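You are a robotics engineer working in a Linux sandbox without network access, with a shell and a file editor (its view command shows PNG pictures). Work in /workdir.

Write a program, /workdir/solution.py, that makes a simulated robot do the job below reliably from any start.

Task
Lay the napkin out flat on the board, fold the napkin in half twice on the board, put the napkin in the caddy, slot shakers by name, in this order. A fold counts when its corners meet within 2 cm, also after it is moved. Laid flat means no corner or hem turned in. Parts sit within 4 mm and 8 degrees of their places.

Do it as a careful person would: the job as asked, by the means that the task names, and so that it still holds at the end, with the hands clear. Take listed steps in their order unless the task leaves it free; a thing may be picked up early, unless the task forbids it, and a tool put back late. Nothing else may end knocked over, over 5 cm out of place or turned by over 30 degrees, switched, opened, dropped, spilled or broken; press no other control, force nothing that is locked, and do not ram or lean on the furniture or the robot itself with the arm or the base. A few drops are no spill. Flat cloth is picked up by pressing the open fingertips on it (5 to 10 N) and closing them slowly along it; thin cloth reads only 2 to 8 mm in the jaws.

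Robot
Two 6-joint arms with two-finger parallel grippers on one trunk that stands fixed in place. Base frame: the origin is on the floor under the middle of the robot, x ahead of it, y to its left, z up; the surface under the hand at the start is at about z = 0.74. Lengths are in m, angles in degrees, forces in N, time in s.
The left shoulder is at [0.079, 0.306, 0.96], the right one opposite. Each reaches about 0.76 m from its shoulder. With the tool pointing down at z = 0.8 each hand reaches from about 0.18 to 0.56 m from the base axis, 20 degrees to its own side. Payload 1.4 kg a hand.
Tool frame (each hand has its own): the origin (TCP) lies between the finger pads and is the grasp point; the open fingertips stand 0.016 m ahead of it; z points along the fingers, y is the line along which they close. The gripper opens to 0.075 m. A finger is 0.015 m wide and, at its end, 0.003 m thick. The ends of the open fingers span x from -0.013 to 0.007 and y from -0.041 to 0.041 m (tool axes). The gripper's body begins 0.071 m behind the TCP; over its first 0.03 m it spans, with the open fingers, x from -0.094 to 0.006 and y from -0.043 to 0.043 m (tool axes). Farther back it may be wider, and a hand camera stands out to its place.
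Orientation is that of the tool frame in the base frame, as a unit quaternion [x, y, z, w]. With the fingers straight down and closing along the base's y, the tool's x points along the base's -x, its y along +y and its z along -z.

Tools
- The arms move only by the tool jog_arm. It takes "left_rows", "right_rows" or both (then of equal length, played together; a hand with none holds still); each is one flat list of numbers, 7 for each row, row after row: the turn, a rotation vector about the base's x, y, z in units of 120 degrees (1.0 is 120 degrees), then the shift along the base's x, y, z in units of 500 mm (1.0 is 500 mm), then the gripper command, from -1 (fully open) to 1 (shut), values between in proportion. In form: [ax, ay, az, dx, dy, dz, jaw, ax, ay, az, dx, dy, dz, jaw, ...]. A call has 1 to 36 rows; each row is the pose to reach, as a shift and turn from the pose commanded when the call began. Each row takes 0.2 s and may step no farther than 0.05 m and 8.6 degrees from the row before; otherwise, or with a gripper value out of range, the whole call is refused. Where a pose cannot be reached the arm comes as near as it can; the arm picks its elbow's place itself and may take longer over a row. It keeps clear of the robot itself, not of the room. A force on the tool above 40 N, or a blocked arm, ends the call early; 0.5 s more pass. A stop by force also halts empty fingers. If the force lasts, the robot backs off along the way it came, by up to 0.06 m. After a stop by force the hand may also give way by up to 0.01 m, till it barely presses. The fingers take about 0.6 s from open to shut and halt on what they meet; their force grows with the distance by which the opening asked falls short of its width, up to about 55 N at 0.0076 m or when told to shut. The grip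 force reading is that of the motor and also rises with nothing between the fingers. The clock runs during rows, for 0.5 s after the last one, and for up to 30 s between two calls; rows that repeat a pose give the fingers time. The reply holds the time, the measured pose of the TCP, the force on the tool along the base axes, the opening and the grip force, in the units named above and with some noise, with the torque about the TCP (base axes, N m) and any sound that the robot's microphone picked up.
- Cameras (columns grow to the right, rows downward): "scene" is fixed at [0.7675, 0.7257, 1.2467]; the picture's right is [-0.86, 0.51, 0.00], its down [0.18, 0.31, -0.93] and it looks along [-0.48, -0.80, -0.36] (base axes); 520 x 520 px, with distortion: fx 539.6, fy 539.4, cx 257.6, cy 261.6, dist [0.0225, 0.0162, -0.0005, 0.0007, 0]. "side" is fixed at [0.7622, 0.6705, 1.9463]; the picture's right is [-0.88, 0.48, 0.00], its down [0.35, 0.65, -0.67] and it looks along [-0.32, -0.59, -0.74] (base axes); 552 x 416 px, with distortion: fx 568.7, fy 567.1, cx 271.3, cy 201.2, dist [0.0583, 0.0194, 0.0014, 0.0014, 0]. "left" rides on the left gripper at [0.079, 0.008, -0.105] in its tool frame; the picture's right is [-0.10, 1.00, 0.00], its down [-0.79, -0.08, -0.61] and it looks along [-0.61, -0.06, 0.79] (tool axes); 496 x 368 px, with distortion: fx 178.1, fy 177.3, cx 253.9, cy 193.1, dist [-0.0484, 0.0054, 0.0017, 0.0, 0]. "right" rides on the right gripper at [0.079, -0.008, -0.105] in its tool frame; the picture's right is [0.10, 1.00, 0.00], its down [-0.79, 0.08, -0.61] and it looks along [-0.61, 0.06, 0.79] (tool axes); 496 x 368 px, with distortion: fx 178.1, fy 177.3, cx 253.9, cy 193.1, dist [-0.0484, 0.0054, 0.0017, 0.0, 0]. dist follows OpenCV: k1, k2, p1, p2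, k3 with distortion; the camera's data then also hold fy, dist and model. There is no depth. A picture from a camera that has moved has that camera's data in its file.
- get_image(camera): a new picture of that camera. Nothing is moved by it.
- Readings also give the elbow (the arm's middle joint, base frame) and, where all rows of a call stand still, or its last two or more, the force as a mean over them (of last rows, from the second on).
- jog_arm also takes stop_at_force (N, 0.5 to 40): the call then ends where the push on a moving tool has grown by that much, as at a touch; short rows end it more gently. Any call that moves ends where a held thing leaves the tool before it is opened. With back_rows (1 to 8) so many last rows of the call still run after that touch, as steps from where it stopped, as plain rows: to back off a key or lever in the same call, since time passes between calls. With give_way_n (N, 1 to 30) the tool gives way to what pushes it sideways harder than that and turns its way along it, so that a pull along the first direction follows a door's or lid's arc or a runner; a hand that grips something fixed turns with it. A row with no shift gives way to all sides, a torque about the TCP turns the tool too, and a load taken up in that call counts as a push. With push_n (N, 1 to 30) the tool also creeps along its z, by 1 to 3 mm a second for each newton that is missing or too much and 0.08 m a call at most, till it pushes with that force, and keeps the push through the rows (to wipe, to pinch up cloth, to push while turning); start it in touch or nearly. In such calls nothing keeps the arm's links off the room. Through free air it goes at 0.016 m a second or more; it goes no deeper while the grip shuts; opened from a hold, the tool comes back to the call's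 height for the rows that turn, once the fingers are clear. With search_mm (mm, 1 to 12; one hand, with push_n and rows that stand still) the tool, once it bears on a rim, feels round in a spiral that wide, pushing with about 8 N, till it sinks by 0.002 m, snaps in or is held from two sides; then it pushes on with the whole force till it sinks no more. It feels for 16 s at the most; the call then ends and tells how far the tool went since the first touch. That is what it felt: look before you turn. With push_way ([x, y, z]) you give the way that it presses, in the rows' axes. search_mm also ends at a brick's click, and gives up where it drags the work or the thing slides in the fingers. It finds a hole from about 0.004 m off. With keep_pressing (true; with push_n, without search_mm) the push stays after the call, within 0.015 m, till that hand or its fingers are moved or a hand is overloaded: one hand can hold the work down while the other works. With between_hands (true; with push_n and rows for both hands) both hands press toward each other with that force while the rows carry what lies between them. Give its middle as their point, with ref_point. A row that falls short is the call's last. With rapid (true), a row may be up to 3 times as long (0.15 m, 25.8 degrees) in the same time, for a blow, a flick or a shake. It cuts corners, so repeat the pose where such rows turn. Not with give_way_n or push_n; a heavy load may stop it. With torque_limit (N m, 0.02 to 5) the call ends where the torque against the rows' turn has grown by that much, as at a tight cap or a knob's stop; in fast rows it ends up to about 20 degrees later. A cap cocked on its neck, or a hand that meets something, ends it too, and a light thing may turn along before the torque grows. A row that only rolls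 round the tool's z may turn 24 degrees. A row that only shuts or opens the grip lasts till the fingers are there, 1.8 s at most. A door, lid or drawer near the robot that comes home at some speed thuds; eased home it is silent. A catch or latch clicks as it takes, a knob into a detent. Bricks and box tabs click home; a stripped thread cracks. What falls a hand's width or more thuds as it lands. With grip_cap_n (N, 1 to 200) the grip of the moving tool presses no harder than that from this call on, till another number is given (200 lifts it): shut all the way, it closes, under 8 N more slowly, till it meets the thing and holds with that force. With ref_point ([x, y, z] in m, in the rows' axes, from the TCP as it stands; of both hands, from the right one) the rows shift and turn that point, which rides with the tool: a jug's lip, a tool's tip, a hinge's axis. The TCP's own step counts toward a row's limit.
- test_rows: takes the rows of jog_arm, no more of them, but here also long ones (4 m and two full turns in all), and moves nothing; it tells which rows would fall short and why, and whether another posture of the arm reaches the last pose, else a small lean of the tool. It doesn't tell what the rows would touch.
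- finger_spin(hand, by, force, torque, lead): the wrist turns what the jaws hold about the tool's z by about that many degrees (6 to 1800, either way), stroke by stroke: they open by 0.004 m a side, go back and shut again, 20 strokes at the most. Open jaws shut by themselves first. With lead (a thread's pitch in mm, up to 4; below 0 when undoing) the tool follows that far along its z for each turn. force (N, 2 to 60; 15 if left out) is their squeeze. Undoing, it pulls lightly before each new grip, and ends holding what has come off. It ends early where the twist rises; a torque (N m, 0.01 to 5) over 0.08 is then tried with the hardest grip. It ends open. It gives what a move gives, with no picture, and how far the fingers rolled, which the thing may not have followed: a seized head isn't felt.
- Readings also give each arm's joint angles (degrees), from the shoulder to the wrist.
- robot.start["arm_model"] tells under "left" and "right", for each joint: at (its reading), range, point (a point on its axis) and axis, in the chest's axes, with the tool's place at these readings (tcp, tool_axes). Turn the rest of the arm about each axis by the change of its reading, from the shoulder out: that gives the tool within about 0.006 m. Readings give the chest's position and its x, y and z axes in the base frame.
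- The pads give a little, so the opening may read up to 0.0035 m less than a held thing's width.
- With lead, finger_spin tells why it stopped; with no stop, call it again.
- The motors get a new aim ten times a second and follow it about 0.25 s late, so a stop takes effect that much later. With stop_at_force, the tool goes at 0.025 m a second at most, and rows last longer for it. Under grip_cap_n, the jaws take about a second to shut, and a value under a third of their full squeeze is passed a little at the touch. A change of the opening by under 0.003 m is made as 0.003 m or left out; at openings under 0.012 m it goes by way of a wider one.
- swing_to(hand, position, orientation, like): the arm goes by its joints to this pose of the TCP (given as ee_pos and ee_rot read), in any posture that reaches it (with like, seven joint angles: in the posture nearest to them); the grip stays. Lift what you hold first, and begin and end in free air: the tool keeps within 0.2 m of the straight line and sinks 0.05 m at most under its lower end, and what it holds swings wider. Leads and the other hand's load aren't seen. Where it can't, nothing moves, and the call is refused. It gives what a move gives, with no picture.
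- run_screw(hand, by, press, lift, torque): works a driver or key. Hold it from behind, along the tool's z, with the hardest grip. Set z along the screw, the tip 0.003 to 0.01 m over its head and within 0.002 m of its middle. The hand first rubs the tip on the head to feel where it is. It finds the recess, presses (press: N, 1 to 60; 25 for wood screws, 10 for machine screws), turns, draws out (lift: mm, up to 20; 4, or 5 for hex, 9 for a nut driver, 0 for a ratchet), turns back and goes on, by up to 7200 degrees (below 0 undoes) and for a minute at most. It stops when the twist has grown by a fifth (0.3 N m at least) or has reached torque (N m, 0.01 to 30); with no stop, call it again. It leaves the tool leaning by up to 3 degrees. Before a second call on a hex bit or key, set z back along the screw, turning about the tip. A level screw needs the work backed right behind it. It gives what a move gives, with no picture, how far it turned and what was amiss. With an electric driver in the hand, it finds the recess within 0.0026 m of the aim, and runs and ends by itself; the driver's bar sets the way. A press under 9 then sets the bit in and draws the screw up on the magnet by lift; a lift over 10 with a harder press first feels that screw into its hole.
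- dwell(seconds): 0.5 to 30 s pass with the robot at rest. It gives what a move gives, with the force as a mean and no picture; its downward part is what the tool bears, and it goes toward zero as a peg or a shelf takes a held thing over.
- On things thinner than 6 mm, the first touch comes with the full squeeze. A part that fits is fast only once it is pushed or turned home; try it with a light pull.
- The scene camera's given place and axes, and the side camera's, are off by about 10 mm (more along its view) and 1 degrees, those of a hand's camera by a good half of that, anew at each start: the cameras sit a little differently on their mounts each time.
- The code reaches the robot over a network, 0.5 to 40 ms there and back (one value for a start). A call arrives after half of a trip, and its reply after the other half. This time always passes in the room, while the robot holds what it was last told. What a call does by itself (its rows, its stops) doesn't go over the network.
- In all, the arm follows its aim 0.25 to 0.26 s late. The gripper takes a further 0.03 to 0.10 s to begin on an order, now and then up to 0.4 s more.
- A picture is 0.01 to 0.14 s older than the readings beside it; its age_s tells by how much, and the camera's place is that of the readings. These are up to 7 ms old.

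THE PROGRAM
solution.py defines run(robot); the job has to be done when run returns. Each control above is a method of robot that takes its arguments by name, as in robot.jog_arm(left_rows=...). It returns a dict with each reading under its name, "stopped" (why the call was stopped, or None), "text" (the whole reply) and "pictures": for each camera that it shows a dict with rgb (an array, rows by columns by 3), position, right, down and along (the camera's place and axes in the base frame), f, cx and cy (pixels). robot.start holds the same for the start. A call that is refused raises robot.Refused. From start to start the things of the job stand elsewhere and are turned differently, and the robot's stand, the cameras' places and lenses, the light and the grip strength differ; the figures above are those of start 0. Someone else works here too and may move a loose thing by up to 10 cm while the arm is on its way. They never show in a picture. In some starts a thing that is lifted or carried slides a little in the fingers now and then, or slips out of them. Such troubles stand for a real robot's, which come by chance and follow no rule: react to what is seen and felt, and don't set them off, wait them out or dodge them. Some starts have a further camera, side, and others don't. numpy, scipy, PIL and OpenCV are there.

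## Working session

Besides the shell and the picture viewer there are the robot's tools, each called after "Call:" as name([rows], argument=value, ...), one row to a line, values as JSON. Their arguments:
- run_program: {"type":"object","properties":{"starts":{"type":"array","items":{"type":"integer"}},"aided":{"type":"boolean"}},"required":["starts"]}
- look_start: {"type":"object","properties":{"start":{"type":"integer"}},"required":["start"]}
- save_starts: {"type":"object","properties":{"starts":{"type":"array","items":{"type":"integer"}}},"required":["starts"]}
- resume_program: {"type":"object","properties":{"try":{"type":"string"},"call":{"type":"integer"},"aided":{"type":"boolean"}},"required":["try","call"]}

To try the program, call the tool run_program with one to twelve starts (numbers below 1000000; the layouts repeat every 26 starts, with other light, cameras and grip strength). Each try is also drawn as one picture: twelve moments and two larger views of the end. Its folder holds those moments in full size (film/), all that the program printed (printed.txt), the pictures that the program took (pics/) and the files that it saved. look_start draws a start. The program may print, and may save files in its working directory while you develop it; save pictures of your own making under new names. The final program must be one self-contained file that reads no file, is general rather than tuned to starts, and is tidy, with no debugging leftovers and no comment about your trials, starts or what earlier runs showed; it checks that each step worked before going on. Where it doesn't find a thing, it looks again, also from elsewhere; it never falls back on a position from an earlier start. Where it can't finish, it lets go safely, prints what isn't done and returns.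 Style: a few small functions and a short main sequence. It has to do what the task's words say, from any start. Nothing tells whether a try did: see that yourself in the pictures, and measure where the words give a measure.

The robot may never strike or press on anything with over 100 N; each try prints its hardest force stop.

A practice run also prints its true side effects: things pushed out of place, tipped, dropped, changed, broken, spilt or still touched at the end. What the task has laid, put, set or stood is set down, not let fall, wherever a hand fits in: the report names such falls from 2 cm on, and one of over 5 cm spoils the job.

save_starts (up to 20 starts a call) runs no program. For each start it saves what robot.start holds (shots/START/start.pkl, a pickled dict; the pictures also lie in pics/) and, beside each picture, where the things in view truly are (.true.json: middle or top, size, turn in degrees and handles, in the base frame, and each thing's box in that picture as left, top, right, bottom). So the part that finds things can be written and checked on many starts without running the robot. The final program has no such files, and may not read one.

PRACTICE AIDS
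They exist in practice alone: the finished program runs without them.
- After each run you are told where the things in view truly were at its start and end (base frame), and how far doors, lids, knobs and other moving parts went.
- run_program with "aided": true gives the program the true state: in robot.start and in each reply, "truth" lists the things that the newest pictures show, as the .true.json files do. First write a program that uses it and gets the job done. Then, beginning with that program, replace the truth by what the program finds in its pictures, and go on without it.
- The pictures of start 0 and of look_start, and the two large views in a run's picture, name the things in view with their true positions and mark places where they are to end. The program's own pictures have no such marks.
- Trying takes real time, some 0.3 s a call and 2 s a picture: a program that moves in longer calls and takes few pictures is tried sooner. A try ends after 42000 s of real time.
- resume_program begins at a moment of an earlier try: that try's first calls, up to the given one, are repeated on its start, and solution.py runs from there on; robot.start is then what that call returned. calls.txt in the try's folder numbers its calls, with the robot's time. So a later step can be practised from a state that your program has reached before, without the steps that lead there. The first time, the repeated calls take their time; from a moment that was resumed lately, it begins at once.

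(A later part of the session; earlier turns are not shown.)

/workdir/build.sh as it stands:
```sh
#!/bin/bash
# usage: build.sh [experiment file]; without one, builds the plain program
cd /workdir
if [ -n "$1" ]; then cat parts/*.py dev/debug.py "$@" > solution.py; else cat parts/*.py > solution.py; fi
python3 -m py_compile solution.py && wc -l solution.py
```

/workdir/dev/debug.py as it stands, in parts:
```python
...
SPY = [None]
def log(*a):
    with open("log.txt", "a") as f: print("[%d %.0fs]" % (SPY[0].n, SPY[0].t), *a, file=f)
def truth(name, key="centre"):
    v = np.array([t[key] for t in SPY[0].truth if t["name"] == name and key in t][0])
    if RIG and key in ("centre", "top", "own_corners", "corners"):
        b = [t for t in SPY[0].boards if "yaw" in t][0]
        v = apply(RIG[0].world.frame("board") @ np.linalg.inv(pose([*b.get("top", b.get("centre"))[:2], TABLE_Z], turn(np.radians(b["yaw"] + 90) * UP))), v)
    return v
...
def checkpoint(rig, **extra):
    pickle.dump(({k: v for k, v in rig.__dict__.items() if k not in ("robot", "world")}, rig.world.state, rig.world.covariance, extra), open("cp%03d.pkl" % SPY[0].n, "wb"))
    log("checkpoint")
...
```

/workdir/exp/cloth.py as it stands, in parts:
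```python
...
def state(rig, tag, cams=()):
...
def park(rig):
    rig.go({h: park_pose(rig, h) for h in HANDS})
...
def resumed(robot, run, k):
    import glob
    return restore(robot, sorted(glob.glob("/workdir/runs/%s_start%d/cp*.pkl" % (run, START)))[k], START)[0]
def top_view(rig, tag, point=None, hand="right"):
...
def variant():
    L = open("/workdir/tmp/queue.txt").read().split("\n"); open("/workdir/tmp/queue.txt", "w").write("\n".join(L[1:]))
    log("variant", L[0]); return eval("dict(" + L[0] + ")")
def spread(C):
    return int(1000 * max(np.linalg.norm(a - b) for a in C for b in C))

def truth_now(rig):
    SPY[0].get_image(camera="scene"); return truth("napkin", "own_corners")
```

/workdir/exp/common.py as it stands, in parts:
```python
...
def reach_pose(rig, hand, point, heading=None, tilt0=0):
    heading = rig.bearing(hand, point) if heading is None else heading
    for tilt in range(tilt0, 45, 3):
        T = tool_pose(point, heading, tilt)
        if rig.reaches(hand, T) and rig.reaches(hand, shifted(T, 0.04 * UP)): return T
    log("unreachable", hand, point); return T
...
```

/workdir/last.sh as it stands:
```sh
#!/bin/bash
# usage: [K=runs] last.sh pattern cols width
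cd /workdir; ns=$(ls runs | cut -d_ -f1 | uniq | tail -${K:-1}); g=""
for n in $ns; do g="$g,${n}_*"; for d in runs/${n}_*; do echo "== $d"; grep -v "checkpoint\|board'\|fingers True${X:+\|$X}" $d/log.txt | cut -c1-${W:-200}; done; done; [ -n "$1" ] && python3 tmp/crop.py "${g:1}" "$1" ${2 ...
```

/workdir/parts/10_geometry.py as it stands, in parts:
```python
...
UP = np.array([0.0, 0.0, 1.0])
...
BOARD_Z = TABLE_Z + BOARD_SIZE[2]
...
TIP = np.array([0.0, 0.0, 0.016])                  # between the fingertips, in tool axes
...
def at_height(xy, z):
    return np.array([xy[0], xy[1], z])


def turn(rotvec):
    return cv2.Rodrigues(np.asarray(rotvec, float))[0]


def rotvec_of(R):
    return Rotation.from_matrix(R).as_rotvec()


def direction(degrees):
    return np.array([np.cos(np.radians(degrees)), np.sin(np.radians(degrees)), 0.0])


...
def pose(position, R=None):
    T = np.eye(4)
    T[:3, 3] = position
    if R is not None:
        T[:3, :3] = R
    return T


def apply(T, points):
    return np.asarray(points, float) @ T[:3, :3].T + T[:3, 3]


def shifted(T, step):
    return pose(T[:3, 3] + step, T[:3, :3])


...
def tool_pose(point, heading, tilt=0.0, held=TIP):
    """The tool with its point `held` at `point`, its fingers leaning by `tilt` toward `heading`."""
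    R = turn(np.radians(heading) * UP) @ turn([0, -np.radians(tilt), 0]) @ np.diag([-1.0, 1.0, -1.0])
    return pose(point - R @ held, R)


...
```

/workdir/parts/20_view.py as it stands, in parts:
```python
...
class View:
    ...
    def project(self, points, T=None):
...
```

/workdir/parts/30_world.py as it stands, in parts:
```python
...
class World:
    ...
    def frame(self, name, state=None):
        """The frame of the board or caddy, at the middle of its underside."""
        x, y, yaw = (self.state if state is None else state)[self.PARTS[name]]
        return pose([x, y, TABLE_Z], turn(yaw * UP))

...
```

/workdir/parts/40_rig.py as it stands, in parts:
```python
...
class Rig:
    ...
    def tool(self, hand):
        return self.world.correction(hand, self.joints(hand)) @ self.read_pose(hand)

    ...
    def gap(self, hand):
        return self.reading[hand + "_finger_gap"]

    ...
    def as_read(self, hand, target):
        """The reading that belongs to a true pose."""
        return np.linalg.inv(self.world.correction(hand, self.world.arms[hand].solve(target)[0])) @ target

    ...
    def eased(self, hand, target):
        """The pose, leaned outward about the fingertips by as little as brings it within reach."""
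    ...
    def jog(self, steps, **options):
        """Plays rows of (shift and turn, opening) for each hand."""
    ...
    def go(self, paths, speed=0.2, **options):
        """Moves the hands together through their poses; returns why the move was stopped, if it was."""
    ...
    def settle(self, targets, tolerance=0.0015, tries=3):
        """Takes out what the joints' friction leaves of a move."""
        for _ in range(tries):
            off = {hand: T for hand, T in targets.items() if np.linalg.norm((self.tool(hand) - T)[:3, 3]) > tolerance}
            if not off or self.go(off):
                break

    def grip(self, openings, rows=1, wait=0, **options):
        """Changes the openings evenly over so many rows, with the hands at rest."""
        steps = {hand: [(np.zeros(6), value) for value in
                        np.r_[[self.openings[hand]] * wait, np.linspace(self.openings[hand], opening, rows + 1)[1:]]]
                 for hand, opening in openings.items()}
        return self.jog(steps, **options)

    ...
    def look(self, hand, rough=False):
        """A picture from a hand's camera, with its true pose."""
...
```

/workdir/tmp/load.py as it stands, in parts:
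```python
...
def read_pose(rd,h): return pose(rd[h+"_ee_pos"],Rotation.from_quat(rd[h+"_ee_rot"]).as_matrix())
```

View /workdir/tmp/m.png

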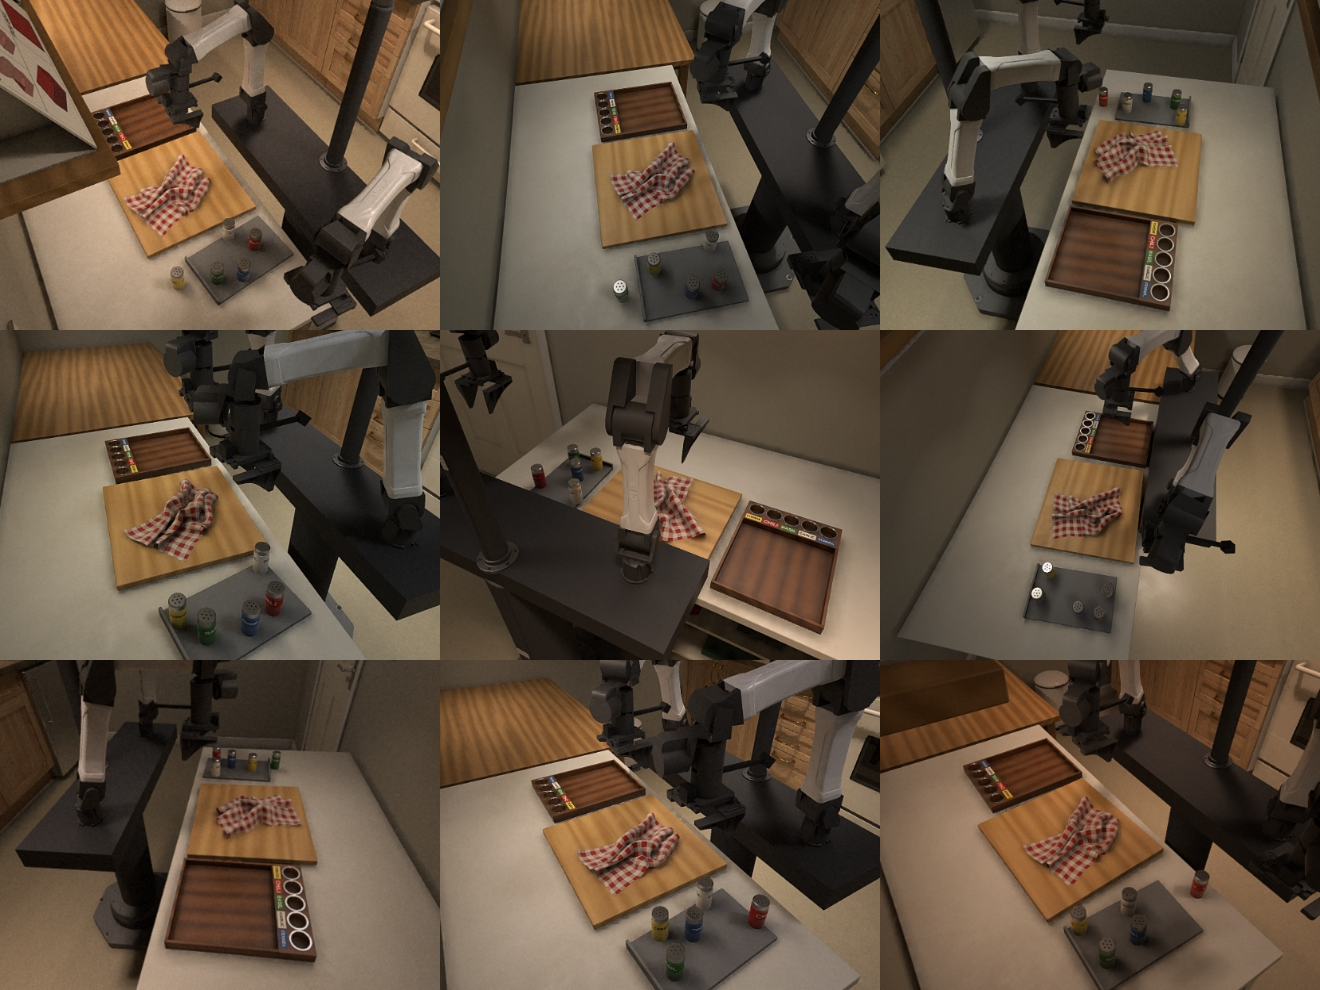

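```bash
cd /workdir; for r in $(grep -l "SPREAD" runs/*/log.txt); do echo "== $r: $(grep variant $r | cut -c1-100) $(grep SPREAD $r)"; done; echo; cut -c1-190 runs/036_start25/log.txt | grep -v checkpoint; for s in 25 10 20 0 22 24; do grep "@flat2\|@fold1" runs/011_start$s/log.txt | cut -c1-170; done
```

```text
== runs/016_start25/log.txt: [0 0s] variant f=.5,b=.045 [20 173s] SPREAD 119
== runs/017_start25/log.txt: [0 0s] variant f=.3,b=.045 [20 168s] SPREAD 108
== runs/018_start25/log.txt: [0 0s] variant f=.15,b=.04 [21 164s] SPREAD 166
== runs/019_start25/log.txt: [0 0s] variant f=.45,b=.075 [21 176s] SPREAD 62
== runs/020_start25/log.txt: [0 0s] variant f=.45,b=.06,n=11 [21 165s] SPREAD 164
== runs/021_start25/log.txt: [0 0s] variant f=.3,b=.075,n=7 [21 174s] SPREAD 113
== runs/022_start25/log.txt: [0 0s] variant f=.3,b=.075,n=4,probe=1 [18 172s] SPREAD 34
== runs/023_start25/log.txt: [0 0s] variant d=.035,o=.01 [21 161s] SPREAD 44
== runs/024_start25/log.txt: [0 0s] variant d=.035,o=.01,flip=1,k=0 [21 162s] SPREAD 167
== runs/026_start25/log.txt: [0 0s] variant f=.45 [16 165s] SPREAD 79
== runs/027_start25/log.txt: [0 0s] variant f=.12 [15 172s] SPREAD 49
== runs/029_start25/log.txt: [0 0s] variant f=.45,n=10 [16 165s] SPREAD 81
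== runs/030_start25/log.txt: [0 0s] variant mode=2,d=.028,o=.01 [22 164s] SPREAD 231
== runs/034_start25/log.txt: [0 0s] variant b=.075 [37 174s] SPREAD 59
== runs/036_start25/log.txt: [0 0s] variant b=.075 [47 205s] SPREAD 58
== runs/037_start25/log.txt: [0 0s] variant f=.3,d=.024 [23 160s] SPREAD 250
== runs/038_start25/log.txt: [0 0s] variant f=.42,d=.03,roll=4,k=.5 [23 160s] SPREAD 66

[0 0s] variant b=.075
[1 0s] @flat2 [[127, -176, 11], [150, 140, 1], [-163, 154, 1], [-172, -144, 1]] sides [317, 314, 298, 302] diag [440, 430] open 0.96 top 12
[7 123s] pinch right tilt 0 touch [-0.  0.  7.] shut [6. 4. 7.] (0.0022, 10.3) then 0.0022 10.1
[7 123s] pinch left tilt 0 touch [-0. -0.  2.] shut [2. 1. 2.] (0.0019, 21.3) then 0.0019 21.2
[9 129s] @hang [[140, 85, 40], [-162, 108, 37], [-165, 86, 21], [125, 76, 26]] sides [303, 27, 290, 22] diag [306, 289] open 0.14 top 181
[10 132s] left hand out of reach, approached as far as the arm can row 12 (row 12: the arm would meet the other arm; short by 0.016 m and 0.0 degrees)
[11 132s] @down [[136, 80, 10], [-180, 70, 1], [-187, 56, 1], [126, 71, 1]] sides [316, 16, 314, 16] diag [324, 306] open 0.43 top 52
[13 136s] left hand out of reach, approached as far as the arm can row 2 (row 2: the arm would meet the other arm; short by 0.015 m and 0.0 degrees)
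[17 142s] @fold1 [[137, 78, 11], [-179, 73, 1], [-187, 59, 1], [126, 69, 1]] sides [316, 17, 313, 17] diag [324, 305] open 0.49 top 29
[24 162s] pinch right tilt 6 touch [-1. -0.  7.] shut [2. 0. 7.] (0.0046, 10.4) then 0.0045 10.3
[25 162s] @pinched [[130, 44, 11], [-170, 50, 1], [-182, 28, 1], [122, 42, 1]] sides [300, 25, 305, 13] diag [313, 292] open 0.42 top 29
[27 164s] @leaned [[113, 49, 12], [-154, 55, 1], [-179, 30, 4], [111, 44, 1]] sides [267, 35, 291, 12] diag [293, 265] open 0.39 top 53
[35 183s] pinch left tilt 14 touch [ 2. -3.  4.] shut [ 8. -6.  4.] (0.0029, 22.2) then 0.0029 22.4
[36 183s] @pinched [[85, 70, 11], [-103, 82, 1], [-141, 63, 3], [80, 63, 1]] sides [188, 42, 220, 13] diag [225, 184] open 0.34 top 52
[39 186s] @hang [[31, 71, 80], [-10, 62, 73], [-10, 41, 42], [15, 62, 77]] sides [43, 37, 47, 19] diag [63, 25] open 0.08 top 222
[41 191s] @down [[-43, 98, 10], [-68, 89, 1], [-10, 74, 1], [-44, 85, 1]] sides [28, 59, 35, 16] diag [41, 24] open 0.21 top 62
[47 205s] @fold2 [[-38, 96, 11], [-65, 88, 1], [-8, 73, 1], [-41, 85, 1]] sides [30, 59, 35, 15] diag [39, 24] open 0.27 top 25
[47 205s] SPREAD 58
[54 101s] @flat2 [[129, -175, 11], [149, 141, 1], [-165, 152, 1], [-171, -146, 1]] sides [317, 314, 298, 302] diag [440, 430] open 0.96 top 12
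[71 126s] @fold1 [[135, -176, 1], [151, 145, 1], [141, 128, 5], [111, -153, 4]] sides [321, 20, 283, 33] diag [304, 301] open 0.46 top 25
[56 105s] @flat2 [[137, -176, 1], [128, 119, 1], [-163, 150, 1], [-171, -147, 1]] sides [295, 293, 297, 309] diag [443, 400] open 0.97 top 10
[75 131s] @fold1 [[-145, -137, 4], [-136, 133, 3], [-154, 172, 1], [-171, -146, 1]] sides [270, 43, 318, 28] diag [309, 281] open 0.43 top 23
[57 96s] @flat2 [[122, -172, 11], [138, 140, 13], [-168, 147, 1], [-168, -151, 1]] sides [312, 306, 298, 291] diag [431, 422] open 0.93 top 13
[73 120s] @fold1 [[138, -175, 4], [143, 143, 1], [124, 140, 3], [121, -145, 3]] sides [318, 19, 285, 34] diag [315, 289] open 0.43 top 24
[55 97s] @flat2 [[128, -169, 9], [146, 148, 1], [-167, 150, 2], [-167, -146, 1]] sides [318, 313, 296, 296] diag [435, 429] open 0.96 top 12
[74 124s] @fold1 [[-153, -132, 4], [-168, 115, 37], [-160, 164, 4], [-166, -143, 2]] sides [250, 60, 307, 17] diag [296, 260] open 0.39 top 37
[53 92s] @flat2 [[146, -160, 14], [146, 152, 2], [-166, 144, 1], [-164, -152, 1]] sides [312, 312, 296, 310] diag [436, 434] open 0.96 top 14
[71 119s] @fold1 [[149, -169, 10], [151, 151, 1], [131, 153, 3], [111, -155, 6]] sides [320, 20, 309, 41] diag [323, 309] open 0.42 top 20
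[56 97s] @flat2 [[137, -170, 1], [92, 117, 1], [-169, 150, 1], [-161, -149, 1]] sides [291, 263, 299, 299] diag [443, 367] open 0.96 top 12
[75 124s] @fold1 [[147, -171, 1], [91, 117, 1], [72, 104, 2], [125, -155, 1]] sides [293, 23, 264, 27] diag [285, 274] open 0.38 top 34
```

```bash
cd /workdir; cat > exp/e16.py <<'E'
def rolled(T, axis, deg):
    tip = apply(T, TIP); R = turn(np.radians(deg) * np.asarray(axis)) @ T[:3, :3]; return pose(tip - R @ TIP, R)
def zoom(tag, h):
    im = SPY[0].get_image(camera=h)["pictures"][h]["rgb"][60:300, 130:370]
    cv2.imwrite("s%03d_%s.png" % (SPY[0].n, tag), im[..., ::-1])
def edge_push(rig, h, hem, out, heading, d, o, roll, n, cap=15):
    b = d + o; axis = np.cross(UP, out)
    T = rolled(reach_pose(rig, h, at_height(hem + (o - d) / 2 * out, BOARD_Z), heading), axis, roll); rig.openings[h] = b
    rig.go({h: [shifted(T, 0.08 * UP), shifted(T, 0.03 * UP)]}); rig.go({h: shifted(T, 0.014 * UP)}, 0.1); rig.settle({h: shifted(T, 0.014 * UP)})
    rig.grip({h: b}, rows=7, push_n=n, push_way=[0, 0, -1]); log("touch", ((rig.tip(h) - apply(T, TIP)) * 1000).round(), "outer lower by deg", -np.degrees(np.arcsin(rig.tool(h)[2, 1] * np.sign(rig.tool(h)[:3, 1] @ out))).round(1))
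    ops = list(np.linspace(b, 0, int(b / 0.004) + 1)) + [0, 0, 0]
    rig.jog({h: [(np.r_[-out * (b - o_) / 2, 0, 0, 0], o_) for o_ in ops]}, push_n=n, push_way=[0, 0, -1])
    log("shut", ((rig.tip(h) - at_height(hem - d * out, BOARD_Z)) * 1000).round(), rig.gap(h), rig.reading[h + "_finger_force"], "tilt", round(np.degrees(np.arccos(-T[2, 2]))))
    rig.go({h: shifted(rig.tool(h), 0.02 * UP)}, 0.05); zoom("pinched", h)
def play(rig, h, poses, **opt):
    A = rig.read_pose(h); P = [rig.as_read(h, rig.eased(h, T)) for T in poses]
    rig.jog({h: [(np.r_[(T - A)[:3, 3], rotvec_of(T[:3, :3] @ A[:3, :3].T)], rig.openings[h]) for T in P]}, **opt)
def experiment(robot):
    rig = resumed(robot, "015", 0); V = variant()
    C = truth_now(rig); B = truth("board", "top"); h = "right"; d = V["d"]
    G = (C[1] + C[2]) / 2 + V["f"] * 0.155 * X; E = (C[0] + C[3]) / 2 + V["f"] * 0.155 * X
    edge_push(rig, h, E, -Y, 0, d, V.get("o", 0.012), V.get("roll", 4), V.get("n", 7)); state(rig, "pinched")
    if rig.gap(h) < 0.0003: return
    L = 0.158 - d; mid = at_height((E + G) / 2, BOARD_Z); k = V.get("k", 0.9)
    P = lambda a: rolled(tool_pose(mid - L * np.cos(np.radians(a)) * Y + (0.015 + k * L * np.sin(np.radians(a))) * UP, 0), X, -V.get("end", 0) * a / 180)
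    if V.get("rows"):
        play(rig, h, [P(a) for a in np.linspace(0, 180, V["rows"] + 1)[1:]] + [P(180)], rapid=True)
    else:
        rig.go({h: [P(a) for a in (20, 45, 70, 90)]}, 0.1); state(rig, "hang", ("scene",))
        rig.go({h: [P(a) for a in (115, 140, 165, 180)]}, 0.1)
    state(rig, "down", ("scene",))
    rig.grip({h: 0.075}, rows=4); zoom("open", h)
    rig.go({h: shifted(rig.tool(h), 0.08 * UP)}, 0.1)
    top_view(rig, "fold2", truth("napkin")); C = state(rig, "fold2"); log("SPREAD", spread(C)); park(rig); checkpoint(rig)
E
./build.sh exp/common.py exp/cloth.py exp/e16.py; printf 'f=.45,d=.045\nf=.45,d=.045,rows=3\nf=.12,d=.045\n' > tmp/queue.txt
```

```text
774 solution.py
```

Call:
resume_program(try="015_start25", call=78, aided=true)

```text
start 25: the program ran to its end; ended at 160 s after 19 calls; force stops 0; side effects: none; picture: runs/039_start25/film.png
truly, at the start (base frame, m): napkin middle [0.479, -0.06, 0.775], its own corners [[0.634, -0.089, 0.776], [0.557, 0.084, 0.763], [0.371, -0.084, 0.763], [0.416, -0.204, 0.763]], 44% lying open; board top [0.462, -0.062, 0.762], turned -91.0 degrees; caddy top [0.403, -0.42, 0.746], turned -90.0 degrees; cheese shaker middle [0.543, 0.182, 0.788], turned -176.0 degrees; chili shaker middle [0.274, 0.321, 0.778], turned 86.0 degrees; basil shaker middle [0.51, 0.323, 0.788], turned -107.0 degrees; garlic shaker middle [0.382, 0.192, 0.788], turned 72.0 degrees; fennel shaker middle [0.469, 0.234, 0.788], turned 12.0 degrees; board middle [0.462, -0.062, 0.751], turned -91.0 degrees; shaker stand middle [0.467, 0.263, 0.753], turned -93.0 degrees; caddy middle [0.439, -0.42, 0.755], turned -90.0 degrees
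truly, at the end (base frame, m): napkin middle [0.437, 0.017, 0.766], its own corners [[0.375, 0.084, 0.779], [0.366, 0.096, 0.763], [0.358, 0.098, 0.765], [0.374, 0.097, 0.786]], 27% lying open; board top [0.462, -0.062, 0.762], turned -91.0 degrees; caddy top [0.403, -0.42, 0.746], turned -90.0 degrees; cheese shaker middle [0.543, 0.182, 0.788], turned -176.0 degrees; chili shaker middle [0.274, 0.321, 0.778], turned 86.0 degrees; basil shaker middle [0.51, 0.323, 0.788], turned -107.0 degrees; garlic shaker middle [0.382, 0.192, 0.788], turned 72.0 degrees; fennel shaker middle [0.469, 0.234, 0.788], turned 12.0 degrees; caddy middle [0.439, -0.42, 0.755], turned -90.0 degrees; shaker stand middle [0.467, 0.263, 0.753], turned -93.0 degrees
```

Call:
resume_program(try="015_start25", call=78, aided=true)

```text
start 25: the program ran to its end; ended at 160 s after 17 calls; force stops 0; side effects: none; picture: runs/040_start25/film.png
truly, at the start (base frame, m): napkin middle [0.479, -0.06, 0.775], its own corners [[0.634, -0.089, 0.776], [0.557, 0.084, 0.763], [0.371, -0.084, 0.763], [0.416, -0.204, 0.763]], 44% lying open; board top [0.462, -0.062, 0.762], turned -91.0 degrees; caddy top [0.403, -0.42, 0.746], turned -90.0 degrees; cheese shaker middle [0.543, 0.182, 0.788], turned -176.0 degrees; chili shaker middle [0.274, 0.321, 0.778], turned 86.0 degrees; basil shaker middle [0.51, 0.323, 0.788], turned -107.0 degrees; garlic shaker middle [0.382, 0.192, 0.788], turned 72.0 degrees; fennel shaker middle [0.469, 0.234, 0.788], turned 12.0 degrees; board middle [0.462, -0.062, 0.751], turned -91.0 degrees; shaker stand middle [0.467, 0.263, 0.753], turned -93.0 degrees; caddy middle [0.439, -0.42, 0.755], turned -90.0 degrees
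truly, at the end (base frame, m): napkin middle [0.434, 0.02, 0.768], its own corners [[0.369, -0.001, 0.768], [0.366, 0.096, 0.763], [0.358, 0.098, 0.764], [0.36, 0.05, 0.766]], 25% lying open; board top [0.462, -0.062, 0.762], turned -91.0 degrees; caddy top [0.403, -0.42, 0.746], turned -90.0 degrees; cheese shaker middle [0.543, 0.182, 0.788], turned -176.0 degrees; chili shaker middle [0.274, 0.321, 0.778], turned 86.0 degrees; basil shaker middle [0.51, 0.323, 0.788], turned -107.0 degrees; garlic shaker middle [0.382, 0.192, 0.788], turned 72.0 degrees; fennel shaker middle [0.469, 0.234, 0.788], turned 12.0 degrees; caddy middle [0.439, -0.42, 0.755], turned -90.0 degrees; shaker stand middle [0.467, 0.263, 0.753], turned -93.0 degrees
```

Call:
resume_program(try="015_start25", call=78, aided=true)

```text
start 25: the program ran to its end; ended at 160 s after 21 calls; force stops 0; side effects: none; picture: runs/041_start25/film.png
truly, at the start (base frame, m): napkin middle [0.479, -0.06, 0.775], its own corners [[0.634, -0.089, 0.776], [0.557, 0.084, 0.763], [0.371, -0.084, 0.763], [0.416, -0.204, 0.763]], 44% lying open; board top [0.462, -0.062, 0.762], turned -91.0 degrees; caddy top [0.403, -0.42, 0.746], turned -90.0 degrees; cheese shaker middle [0.543, 0.182, 0.788], turned -176.0 degrees; chili shaker middle [0.274, 0.321, 0.778], turned 86.0 degrees; basil shaker middle [0.51, 0.323, 0.788], turned -107.0 degrees; garlic shaker middle [0.382, 0.192, 0.788], turned 72.0 degrees; fennel shaker middle [0.469, 0.234, 0.788], turned 12.0 degrees; board middle [0.462, -0.062, 0.751], turned -91.0 degrees; shaker stand middle [0.467, 0.263, 0.753], turned -93.0 degrees; caddy middle [0.439, -0.42, 0.755], turned -90.0 degrees
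truly, at the end (base frame, m): napkin middle [0.427, 0.016, 0.768], its own corners [[0.363, 0.08, 0.784], [0.367, 0.097, 0.763], [0.355, 0.096, 0.765], [0.359, 0.094, 0.793]], 27% lying open; board top [0.462, -0.062, 0.762], turned -91.0 degrees; caddy top [0.403, -0.42, 0.746], turned -90.0 degrees; cheese shaker middle [0.543, 0.182, 0.788], turned -176.0 degrees; chili shaker middle [0.274, 0.321, 0.778], turned 86.0 degrees; basil shaker middle [0.51, 0.323, 0.788], turned -107.0 degrees; garlic shaker middle [0.382, 0.192, 0.788], turned 72.0 degrees; fennel shaker middle [0.469, 0.234, 0.788], turned 12.0 degrees; caddy middle [0.439, -0.42, 0.755], turned -90.0 degrees; shaker stand middle [0.467, 0.263, 0.753], turned -93.0 degrees
```

```bash
cd /workdir; K=3 W=150 ./last.sh 's*pinched*,s*down*,s*open*,s*top*' 4 300
```

```text
== runs/039_start25
[0 0s] variant f=.45,d=.045
[4 141s] touch [ 0. -2.  7.] outer lower by deg 3.7
[5 146s] shut [-1. -5.  7.] 0.0019 18.9 tilt 4
[8 146s] @pinched [[-72, -157, 1], [-95, 158, 1], [-104, 159, 2], [-77, -150, 10]] sides [316, 9, 310, 12] diag [318, 309] open 0.48 top 28
[10 149s] @hang [[-54, -52, 116], [-95, 158, 1], [-104, 159, 2], [-63, -45, 112]] sides [243, 9, 235, 12] diag [245, 234] open 0.32 top 136
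[12 152s] @down [[-83, 86, 12], [-95, 158, 1], [-104, 159, 2], [-74, 79, 13]] sides [74, 9, 86, 11] diag [77, 83] open 0.27 top 48
[18 157s] @fold2 [[-86, 146, 17], [-95, 158, 1], [-103, 160, 3], [-87, 159, 24]] sides [22, 8, 26, 15] diag [26, 24] open 0.27 top 27
[18 157s] SPREAD 26
== runs/040_start25
[0 0s] variant f=.45,d=.045,rows=3
[4 142s] touch [-1. -1.  7.] outer lower by deg 3.8
[5 146s] shut [ 2. -4.  6.] 0.0022 31.2 tilt 4
[8 147s] @pinched [[-76, -155, 1], [-95, 158, 1], [-104, 160, 2], [-78, -146, 9]] sides [314, 9, 307, 12] diag [316, 305] open 0.48 top 27
[10 148s] @down [[-74, 82, 4], [-96, 158, 1], [-104, 161, 2], [-92, 109, 17]] sides [79, 9, 55, 35] diag [85, 52] open 0.25 top 48
[16 157s] @fold2 [[-93, 61, 6], [-95, 158, 1], [-103, 160, 2], [-102, 112, 4]] sides [97, 8, 48, 52] diag [100, 46] open 0.25 top 35
[16 157s] SPREAD 99
== runs/041_start25
[0 0s] variant f=.12,d=.045
[6 142s] touch [1. 1. 7.] outer lower by deg 4.1
[7 147s] shut [ 1. -2.  6.] 0.0026 17.2 tilt 4
[10 148s] @pinched [[-97, -118, 1], [-96, 158, 1], [-108, 156, 2], [-95, -112, 35]] sides [276, 12, 270, 35] diag [274, 272] open 0.48 top 35
[12 150s] @hang [[-99, -2, 113], [-96, 158, 1], [-108, 157, 2], [-97, 8, 146]] sides [195, 12, 208, 35] diag [194, 209] open 0.32 top 146
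[14 153s] @down [[-97, 107, 13], [-96, 158, 1], [-108, 157, 1], [-96, 116, 46]] sides [52, 12, 62, 34] diag [53, 62] open 0.27 top 46
[20 157s] @fold2 [[-99, 142, 22], [-94, 159, 1], [-106, 158, 3], [-102, 156, 31]] sides [27, 12, 28, 17] diag [26, 31] open 0.27 top 37
[20 157s] SPREAD 31
```

View /workdir/tmp/m.png

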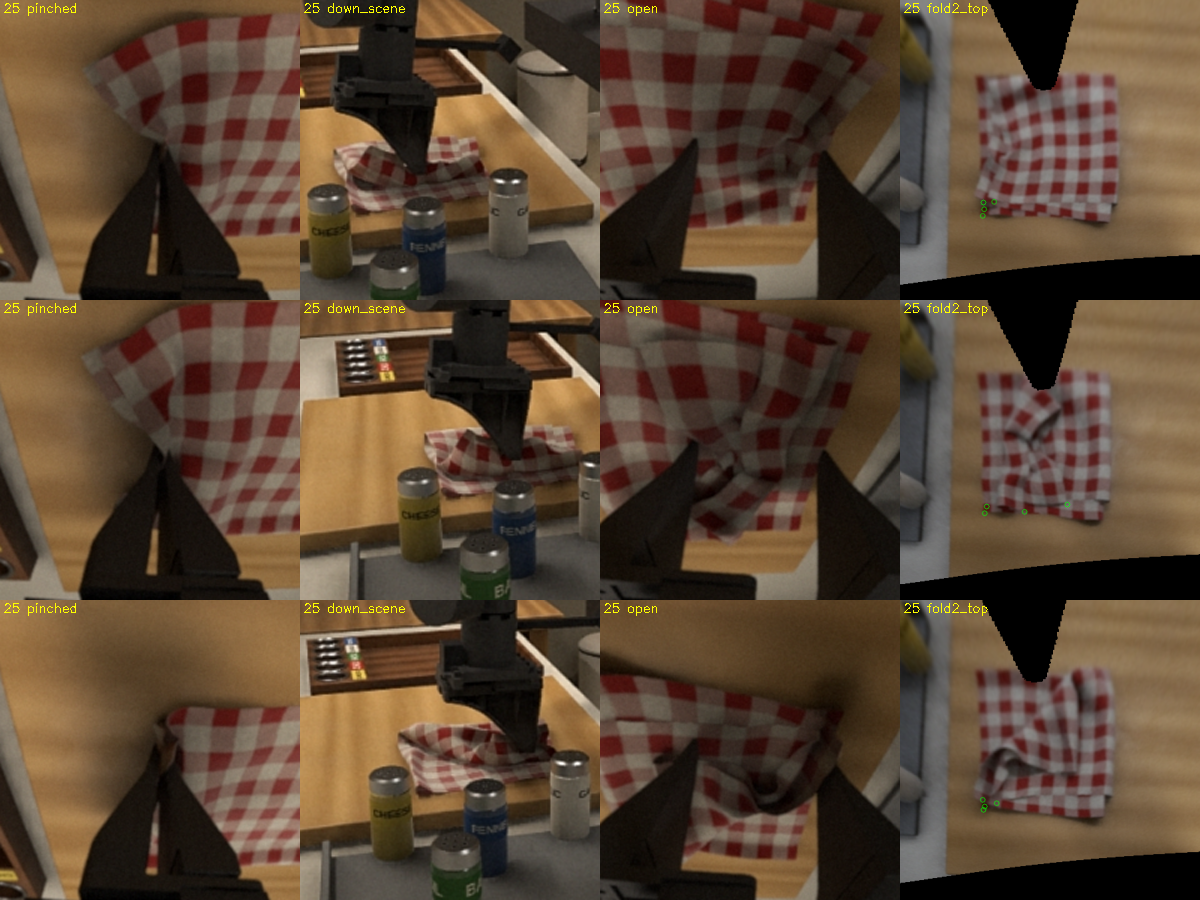

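```bash
cd /workdir; cat > exp/e17.py <<'E'
def side_look(rig, h, point, heading, tag, tilt=0, back=0.0, z=0.05):
    rig.openings[h] = 0.075
    rig.go({h: tool_pose(at_height(point, BOARD_Z + z) - back * direction(heading), heading, tilt)})
    v = rig.look(h); im = np.clip(v.rgb, 0, 255).astype(np.uint8)[..., ::-1].copy()
    u = np.clip(v.project(point).astype(int), 110, [385, 257]); im = cv2.resize(im, None, fx=3, fy=3, interpolation=cv2.INTER_CUBIC)
    for p in v.project(truth("napkin", "own_corners")): cv2.circle(im, tuple(int(k) for k in (p + .5) * 3), 3, (0, 255, 0), 1)
    u *= 3; cv2.imwrite("s%03d_%s.png" % (SPY[0].n, tag), im[u[1] - 330:u[1] + 330, u[0] - 330:u[0] + 330][::-1, ::-1])
def experiment(robot):
    rig = resumed(robot, "039", 0)
    C = state(rig, "begin", ("scene",)); M = C.mean(0)
    side_look(rig, "left", M + 0.04 * X, -90, "a", 15, 0.04, 0.04)
    side_look(rig, "left", M, -30, "b", 15, 0.04, 0.04)
    SPY[0].dwell(seconds=20); state(rig, "later")
    h = "left"; rig.openings[h] = 0.03
    for k in (0.018, 0.07):
        p = at_height(M + k * X - 0.02 * Y, BOARD_Z)
        rig.go({h: [tool_pose(p + 0.06 * UP, -90), tool_pose(p + 0.02 * UP, -90)]}, 0.1)
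        rig.grip({h: 0.03}, rows=10, push_n=7, push_way=[0, 0, -1]); state(rig, "pressed")
        rig.go({h: tool_pose(p + 0.06 * UP, -90)}, 0.1); state(rig, "lifted")
    side_look(rig, "left", M + 0.04 * X, -90, "c", 15, 0.04, 0.04)
E
./build.sh exp/common.py exp/cloth.py exp/e17.py; tail -2 runs/039_start25/calls.txt | cut -c1-100
```

```text
760 solution.py
96 157.0 s get_image
97 160.0 s jog_arm
```

Call:
resume_program(try="039_start25", call=97, aided=true)

```text
start 25: the program ran to its end; ended at 200 s after 19 calls; force stops 0; side effects: none; picture: runs/042_start25/film.png
truly, at the start (base frame, m): napkin middle [0.479, -0.06, 0.775], its own corners [[0.634, -0.089, 0.776], [0.557, 0.084, 0.763], [0.371, -0.084, 0.763], [0.416, -0.204, 0.763]], 44% lying open; board top [0.462, -0.062, 0.762], turned -91.0 degrees; caddy top [0.403, -0.42, 0.746], turned -90.0 degrees; cheese shaker middle [0.543, 0.182, 0.788], turned -176.0 degrees; chili shaker middle [0.274, 0.321, 0.778], turned 86.0 degrees; basil shaker middle [0.51, 0.323, 0.788], turned -107.0 degrees; garlic shaker middle [0.382, 0.192, 0.788], turned 72.0 degrees; fennel shaker middle [0.469, 0.234, 0.788], turned 12.0 degrees; board middle [0.462, -0.062, 0.751], turned -91.0 degrees; shaker stand middle [0.467, 0.263, 0.753], turned -93.0 degrees; caddy middle [0.439, -0.42, 0.755], turned -90.0 degrees
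truly, at the end (base frame, m): napkin middle [0.437, 0.017, 0.766], its own corners [[0.369, 0.086, 0.772], [0.366, 0.096, 0.763], [0.358, 0.098, 0.764], [0.372, 0.102, 0.773]], 27% lying open; board top [0.462, -0.062, 0.762], turned -91.0 degrees; caddy top [0.403, -0.42, 0.746], turned -90.0 degrees; cheese shaker middle [0.543, 0.182, 0.788], turned -176.0 degrees; chili shaker middle [0.274, 0.321, 0.778], turned 86.0 degrees; basil shaker middle [0.51, 0.323, 0.788], turned -107.0 degrees; garlic shaker middle [0.382, 0.192, 0.788], turned 72.0 degrees; fennel shaker middle [0.469, 0.234, 0.788], turned 12.0 degrees; shaker stand middle [0.467, 0.263, 0.753], turned -93.0 degrees; board middle [0.462, -0.062, 0.751], turned -91.0 degrees; caddy middle [0.439, -0.42, 0.755], turned -90.0 degrees
```

```bash
cd /workdir; K=1 W=150 ./last.sh 's*_a,s*_b,s*_c' 3 440
```

```text
== runs/042_start25
[1 0s] @begin [[-86, 146, 17], [-95, 158, 1], [-103, 160, 3], [-87, 159, 24]] sides [22, 8, 26, 15] diag [26, 24] open 0.27 top 27
[7 186s] @later [[-88, 146, 17], [-97, 158, 1], [-105, 160, 3], [-89, 159, 24]] sides [22, 8, 26, 15] diag [26, 24] open 0.27 top 27
[10 191s] @pressed [[-89, 148, 2], [-96, 158, 0], [-104, 160, 1], [-92, 165, 2]] sides [12, 8, 13, 17] diag [19, 8] open 0.27 top 27
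[12 193s] @lifted [[-90, 148, 11], [-97, 158, 1], [-105, 160, 2], [-91, 164, 11]] sides [16, 8, 17, 16] diag [21, 13] open 0.27 top 27
[15 197s] @pressed [[-90, 148, 12], [-97, 158, 1], [-105, 160, 2], [-91, 164, 10]] sides [16, 8, 17, 16] diag [22, 12] open 0.27 top 28
[17 198s] @lifted [[-94, 148, 10], [-97, 158, 1], [-105, 160, 2], [-91, 164, 11]] sides [14, 8, 17, 16] diag [18, 13] open 0.27 top 27
```

View /workdir/tmp/m.png

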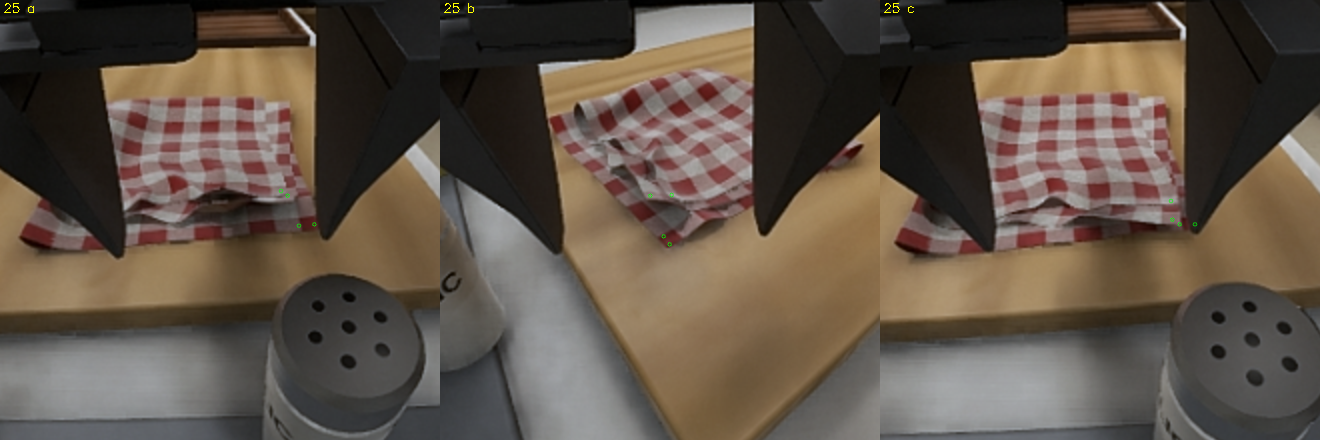

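```bash
cd /workdir; cat > exp/e18.py <<'E'
def rolled(T, axis, deg):
    tip = apply(T, TIP); R = turn(np.radians(deg) * np.asarray(axis)) @ T[:3, :3]; return pose(tip - R @ TIP, R)
def zoom(tag, h):
    im = SPY[0].get_image(camera=h)["pictures"][h]["rgb"][60:300, 130:370]
    cv2.imwrite("s%03d_%s.png" % (SPY[0].n, tag), im[::-1, ::-1, ::-1])
def edge_push(rig, h, hem, out, heading, d, o, roll, n, shut=0.0):
    b = d + o; axis = np.cross(UP, out)
    T = rolled(reach_pose(rig, h, at_height(hem + (o - d) / 2 * out, BOARD_Z), heading), axis, roll); rig.openings[h] = b
    rig.go({h: [shifted(T, 0.08 * UP), shifted(T, 0.03 * UP)]}); rig.go({h: shifted(T, 0.014 * UP)}, 0.1); rig.settle({h: shifted(T, 0.014 * UP)})
    rig.grip({h: b}, rows=7, push_n=n, push_way=[0, 0, -1]); touch = ((rig.tip(h) - apply(T, TIP)) * 1000).round()
    ops = list(np.linspace(b, shut, int((b - shut) / 0.004) + 1)) + [shut] * 3
    rig.jog({h: [(np.r_[-out * (b - o_) / 2, 0, 0, 0], o_) for o_ in ops]}, push_n=n, push_way=[0, 0, -1])
    log("touch", touch, "shut", ((rig.tip(h) - at_height(hem - d * out, BOARD_Z)) * 1000).round(), rig.gap(h), rig.reading[h + "_finger_force"], "tilt", round(np.degrees(np.arccos(-T[2, 2]))))
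    rig.go({h: shifted(rig.tool(h), 0.02 * UP)}, 0.05)
def fold2(rig, V):
    C = truth_now(rig); h = "right"; d = V.get("d", .045); f = V.get("f", .45)
    G = (C[1] + C[2]) / 2 + f * 0.155 * X; E = (C[0] + C[3]) / 2 + f * 0.155 * X
    edge_push(rig, h, E, -Y, 0, d, V.get("o", 0.012), V.get("roll", 4), V.get("n", 7), V.get("shut", 0))
    L = 0.158 - d; mid = at_height((E + G) / 2, BOARD_Z); k = V.get("k", 0.9)
    P = lambda a: rolled(tool_pose(mid - L * np.cos(np.radians(a)) * Y + (0.015 + k * L * np.sin(np.radians(a))) * UP + np.array([V.get("dx", 0), V.get("dy", 0), V.get("dz", 0)]) * a / 180, 0), X, -V.get("end", 0) * a / 180)
    rig.go({h: [P(a) for a in (20, 45, 70, 90, 115, 140, 165, 180)]}, 0.1); state(rig, "down"); log(rig.gap(h), rig.reading[h + "_finger_force"])
    rig.grip({h: 0.075}, rows=4)
    rig.go({h: shifted(rig.tool(h), 0.04 * UP)}, 0.1); zoom("open", h); C = state(rig, "fold2"); log("SPREAD", spread(C))
def stow(rig, V):
    C = truth_now(rig); h = "right"; d = V.get("cd", .035); K = apply(rig.world.frame("caddy"), [-0.036, 0, 0.006])
    E = C.mean(0) + 0.08 * X - 0.153 * Y
    edge_push(rig, h, E, -Y, 0, d, 0.015, V.get("croll", 4), 7, V.get("cshut", 0)); state(rig, "held"); zoom("held", h)
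    a = rig.tip(h); z = V.get("cz", 0.79); e = K - (0.08 - d) * Y
    rig.go({h: [tool_pose(p, 0) for p in (at_height([K[0], a[1] - 0.1], z), at_height([K[0], K[1] + 0.09], z), at_height(e, 0.76))]}, V.get("cv", 0.08)); state(rig, "in", ("scene",))
    rig.grip({h: 0.06}, rows=4); rig.go({h: shifted(rig.tool(h), 0.07 * UP)}, 0.1); zoom("stowed", h); C = state(rig, "stowed"); log("SPREAD", spread(C), ((truth("napkin") - K) * 1000).round())
def experiment(robot):
    rig = resumed(robot, "015", 0); V = variant()
    fold2(rig, V); stow(rig, V)
E
./build.sh exp/common.py exp/cloth.py exp/e18.py; printf 'shut=.005,dx=-.006\nshut=.0035,dx=-.006,d=.04,cshut=.007\nd=.05,dx=-.006,f=.5,cd=.045\n' > tmp/queue.txt
```

```text
773 solution.py
```

Call:
resume_program(try="015_start25", call=78, aided=true)

```text
start 25: the program ran to its end; ended at 173 s after 28 calls; force stops 0; side effects: none; picture: runs/043_start25/film.png
truly, at the start (base frame, m): napkin middle [0.479, -0.06, 0.775], its own corners [[0.634, -0.089, 0.776], [0.557, 0.084, 0.763], [0.371, -0.084, 0.763], [0.416, -0.204, 0.763]], 44% lying open; board top [0.462, -0.062, 0.762], turned -91.0 degrees; caddy top [0.403, -0.42, 0.746], turned -90.0 degrees; cheese shaker middle [0.543, 0.182, 0.788], turned -176.0 degrees; chili shaker middle [0.274, 0.321, 0.778], turned 86.0 degrees; basil shaker middle [0.51, 0.323, 0.788], turned -107.0 degrees; garlic shaker middle [0.382, 0.192, 0.788], turned 72.0 degrees; fennel shaker middle [0.469, 0.234, 0.788], turned 12.0 degrees; board middle [0.462, -0.062, 0.751], turned -91.0 degrees; shaker stand middle [0.467, 0.263, 0.753], turned -93.0 degrees; caddy middle [0.439, -0.42, 0.755], turned -90.0 degrees
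truly, at the end (base frame, m): napkin middle [0.403, -0.322, 0.757], its own corners [[0.319, -0.472, 0.747], [0.349, -0.163, 0.763], [0.337, -0.166, 0.764], [0.323, -0.475, 0.747]], 49% lying open; board top [0.462, -0.062, 0.762], turned -91.0 degrees; caddy top [0.403, -0.42, 0.746], turned -90.0 degrees; cheese shaker middle [0.543, 0.182, 0.788], turned -176.0 degrees; chili shaker middle [0.274, 0.321, 0.778], turned 86.0 degrees; basil shaker middle [0.51, 0.323, 0.788], turned -107.0 degrees; garlic shaker middle [0.382, 0.192, 0.788], turned 72.0 degrees; fennel shaker middle [0.469, 0.234, 0.788], turned 12.0 degrees; caddy middle [0.439, -0.42, 0.755], turned -90.0 degrees; shaker stand middle [0.467, 0.263, 0.753], turned -93.0 degrees; board middle [0.462, -0.062, 0.751], turned -91.0 degrees
```

Call:
resume_program(try="015_start25", call=78, aided=true)

```text
start 25: the program ran to its end; ended at 175 s after 28 calls; force stops 0; side effects: none; picture: runs/044_start25/film.png
truly, at the start (base frame, m): napkin middle [0.479, -0.06, 0.775], its own corners [[0.634, -0.089, 0.776], [0.557, 0.084, 0.763], [0.371, -0.084, 0.763], [0.416, -0.204, 0.763]], 44% lying open; board top [0.462, -0.062, 0.762], turned -91.0 degrees; caddy top [0.403, -0.42, 0.746], turned -90.0 degrees; cheese shaker middle [0.543, 0.182, 0.788], turned -176.0 degrees; chili shaker middle [0.274, 0.321, 0.778], turned 86.0 degrees; basil shaker middle [0.51, 0.323, 0.788], turned -107.0 degrees; garlic shaker middle [0.382, 0.192, 0.788], turned 72.0 degrees; fennel shaker middle [0.469, 0.234, 0.788], turned 12.0 degrees; board middle [0.462, -0.062, 0.751], turned -91.0 degrees; shaker stand middle [0.467, 0.263, 0.753], turned -93.0 degrees; caddy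 middle [0.439, -0.42, 0.755], turned -90.0 degrees
truly, at the end (base frame, m): napkin middle [0.407, -0.389, 0.75], its own corners [[0.319, -0.334, 0.749], [0.365, -0.298, 0.766], [0.357, -0.297, 0.771], [0.372, -0.309, 0.755]], 29% lying open; board top [0.462, -0.062, 0.762], turned -91.0 degrees; caddy top [0.403, -0.42, 0.746], turned -90.0 degrees; cheese shaker middle [0.543, 0.182, 0.788], turned -176.0 degrees; chili shaker middle [0.274, 0.321, 0.778], turned 86.0 degrees; basil shaker middle [0.51, 0.323, 0.788], turned -107.0 degrees; garlic shaker middle [0.382, 0.192, 0.788], turned 72.0 degrees; fennel shaker middle [0.469, 0.234, 0.788], turned 12.0 degrees; caddy middle [0.439, -0.42, 0.755], turned -90.0 degrees; shaker stand middle [0.467, 0.263, 0.753], turned -93.0 degrees; board middle [0.462, -0.062, 0.751], turned -91.0 degrees
```

Call:
resume_program(try="015_start25", call=78, aided=true)

```text
start 25: the program ran to its end; ended at 179 s after 32 calls; force stops 0; side effects: none; picture: runs/045_start25/film.png
truly, at the start (base frame, m): napkin middle [0.479, -0.06, 0.775], its own corners [[0.634, -0.089, 0.776], [0.557, 0.084, 0.763], [0.371, -0.084, 0.763], [0.416, -0.204, 0.763]], 44% lying open; board top [0.462, -0.062, 0.762], turned -91.0 degrees; caddy top [0.403, -0.42, 0.746], turned -90.0 degrees; cheese shaker middle [0.543, 0.182, 0.788], turned -176.0 degrees; chili shaker middle [0.274, 0.321, 0.778], turned 86.0 degrees; basil shaker middle [0.51, 0.323, 0.788], turned -107.0 degrees; garlic shaker middle [0.382, 0.192, 0.788], turned 72.0 degrees; fennel shaker middle [0.469, 0.234, 0.788], turned 12.0 degrees; board middle [0.462, -0.062, 0.751], turned -91.0 degrees; shaker stand middle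 [0.467, 0.263, 0.753], turned -93.0 degrees; caddy middle [0.439, -0.42, 0.755], turned -90.0 degrees
truly, at the end (base frame, m): napkin middle [0.394, -0.378, 0.75], its own corners [[0.305, -0.327, 0.762], [0.329, -0.297, 0.747], [0.322, -0.297, 0.748], [0.315, -0.302, 0.748]], 27% lying open; board top [0.462, -0.062, 0.762], turned -91.0 degrees; caddy top [0.402, -0.42, 0.746], turned -90.0 degrees; cheese shaker middle [0.543, 0.182, 0.788], turned -176.0 degrees; chili shaker middle [0.274, 0.321, 0.778], turned 86.0 degrees; basil shaker middle [0.51, 0.323, 0.788], turned -107.0 degrees; garlic shaker middle [0.382, 0.192, 0.788], turned 72.0 degrees; fennel shaker middle [0.469, 0.234, 0.788], turned 12.0 degrees; caddy middle [0.439, -0.42, 0.755], turned -90.0 degrees; shaker stand middle [0.467, 0.263, 0.753], turned -93.0 degrees; board middle [0.462, -0.062, 0.751], turned -91.0 degrees
```

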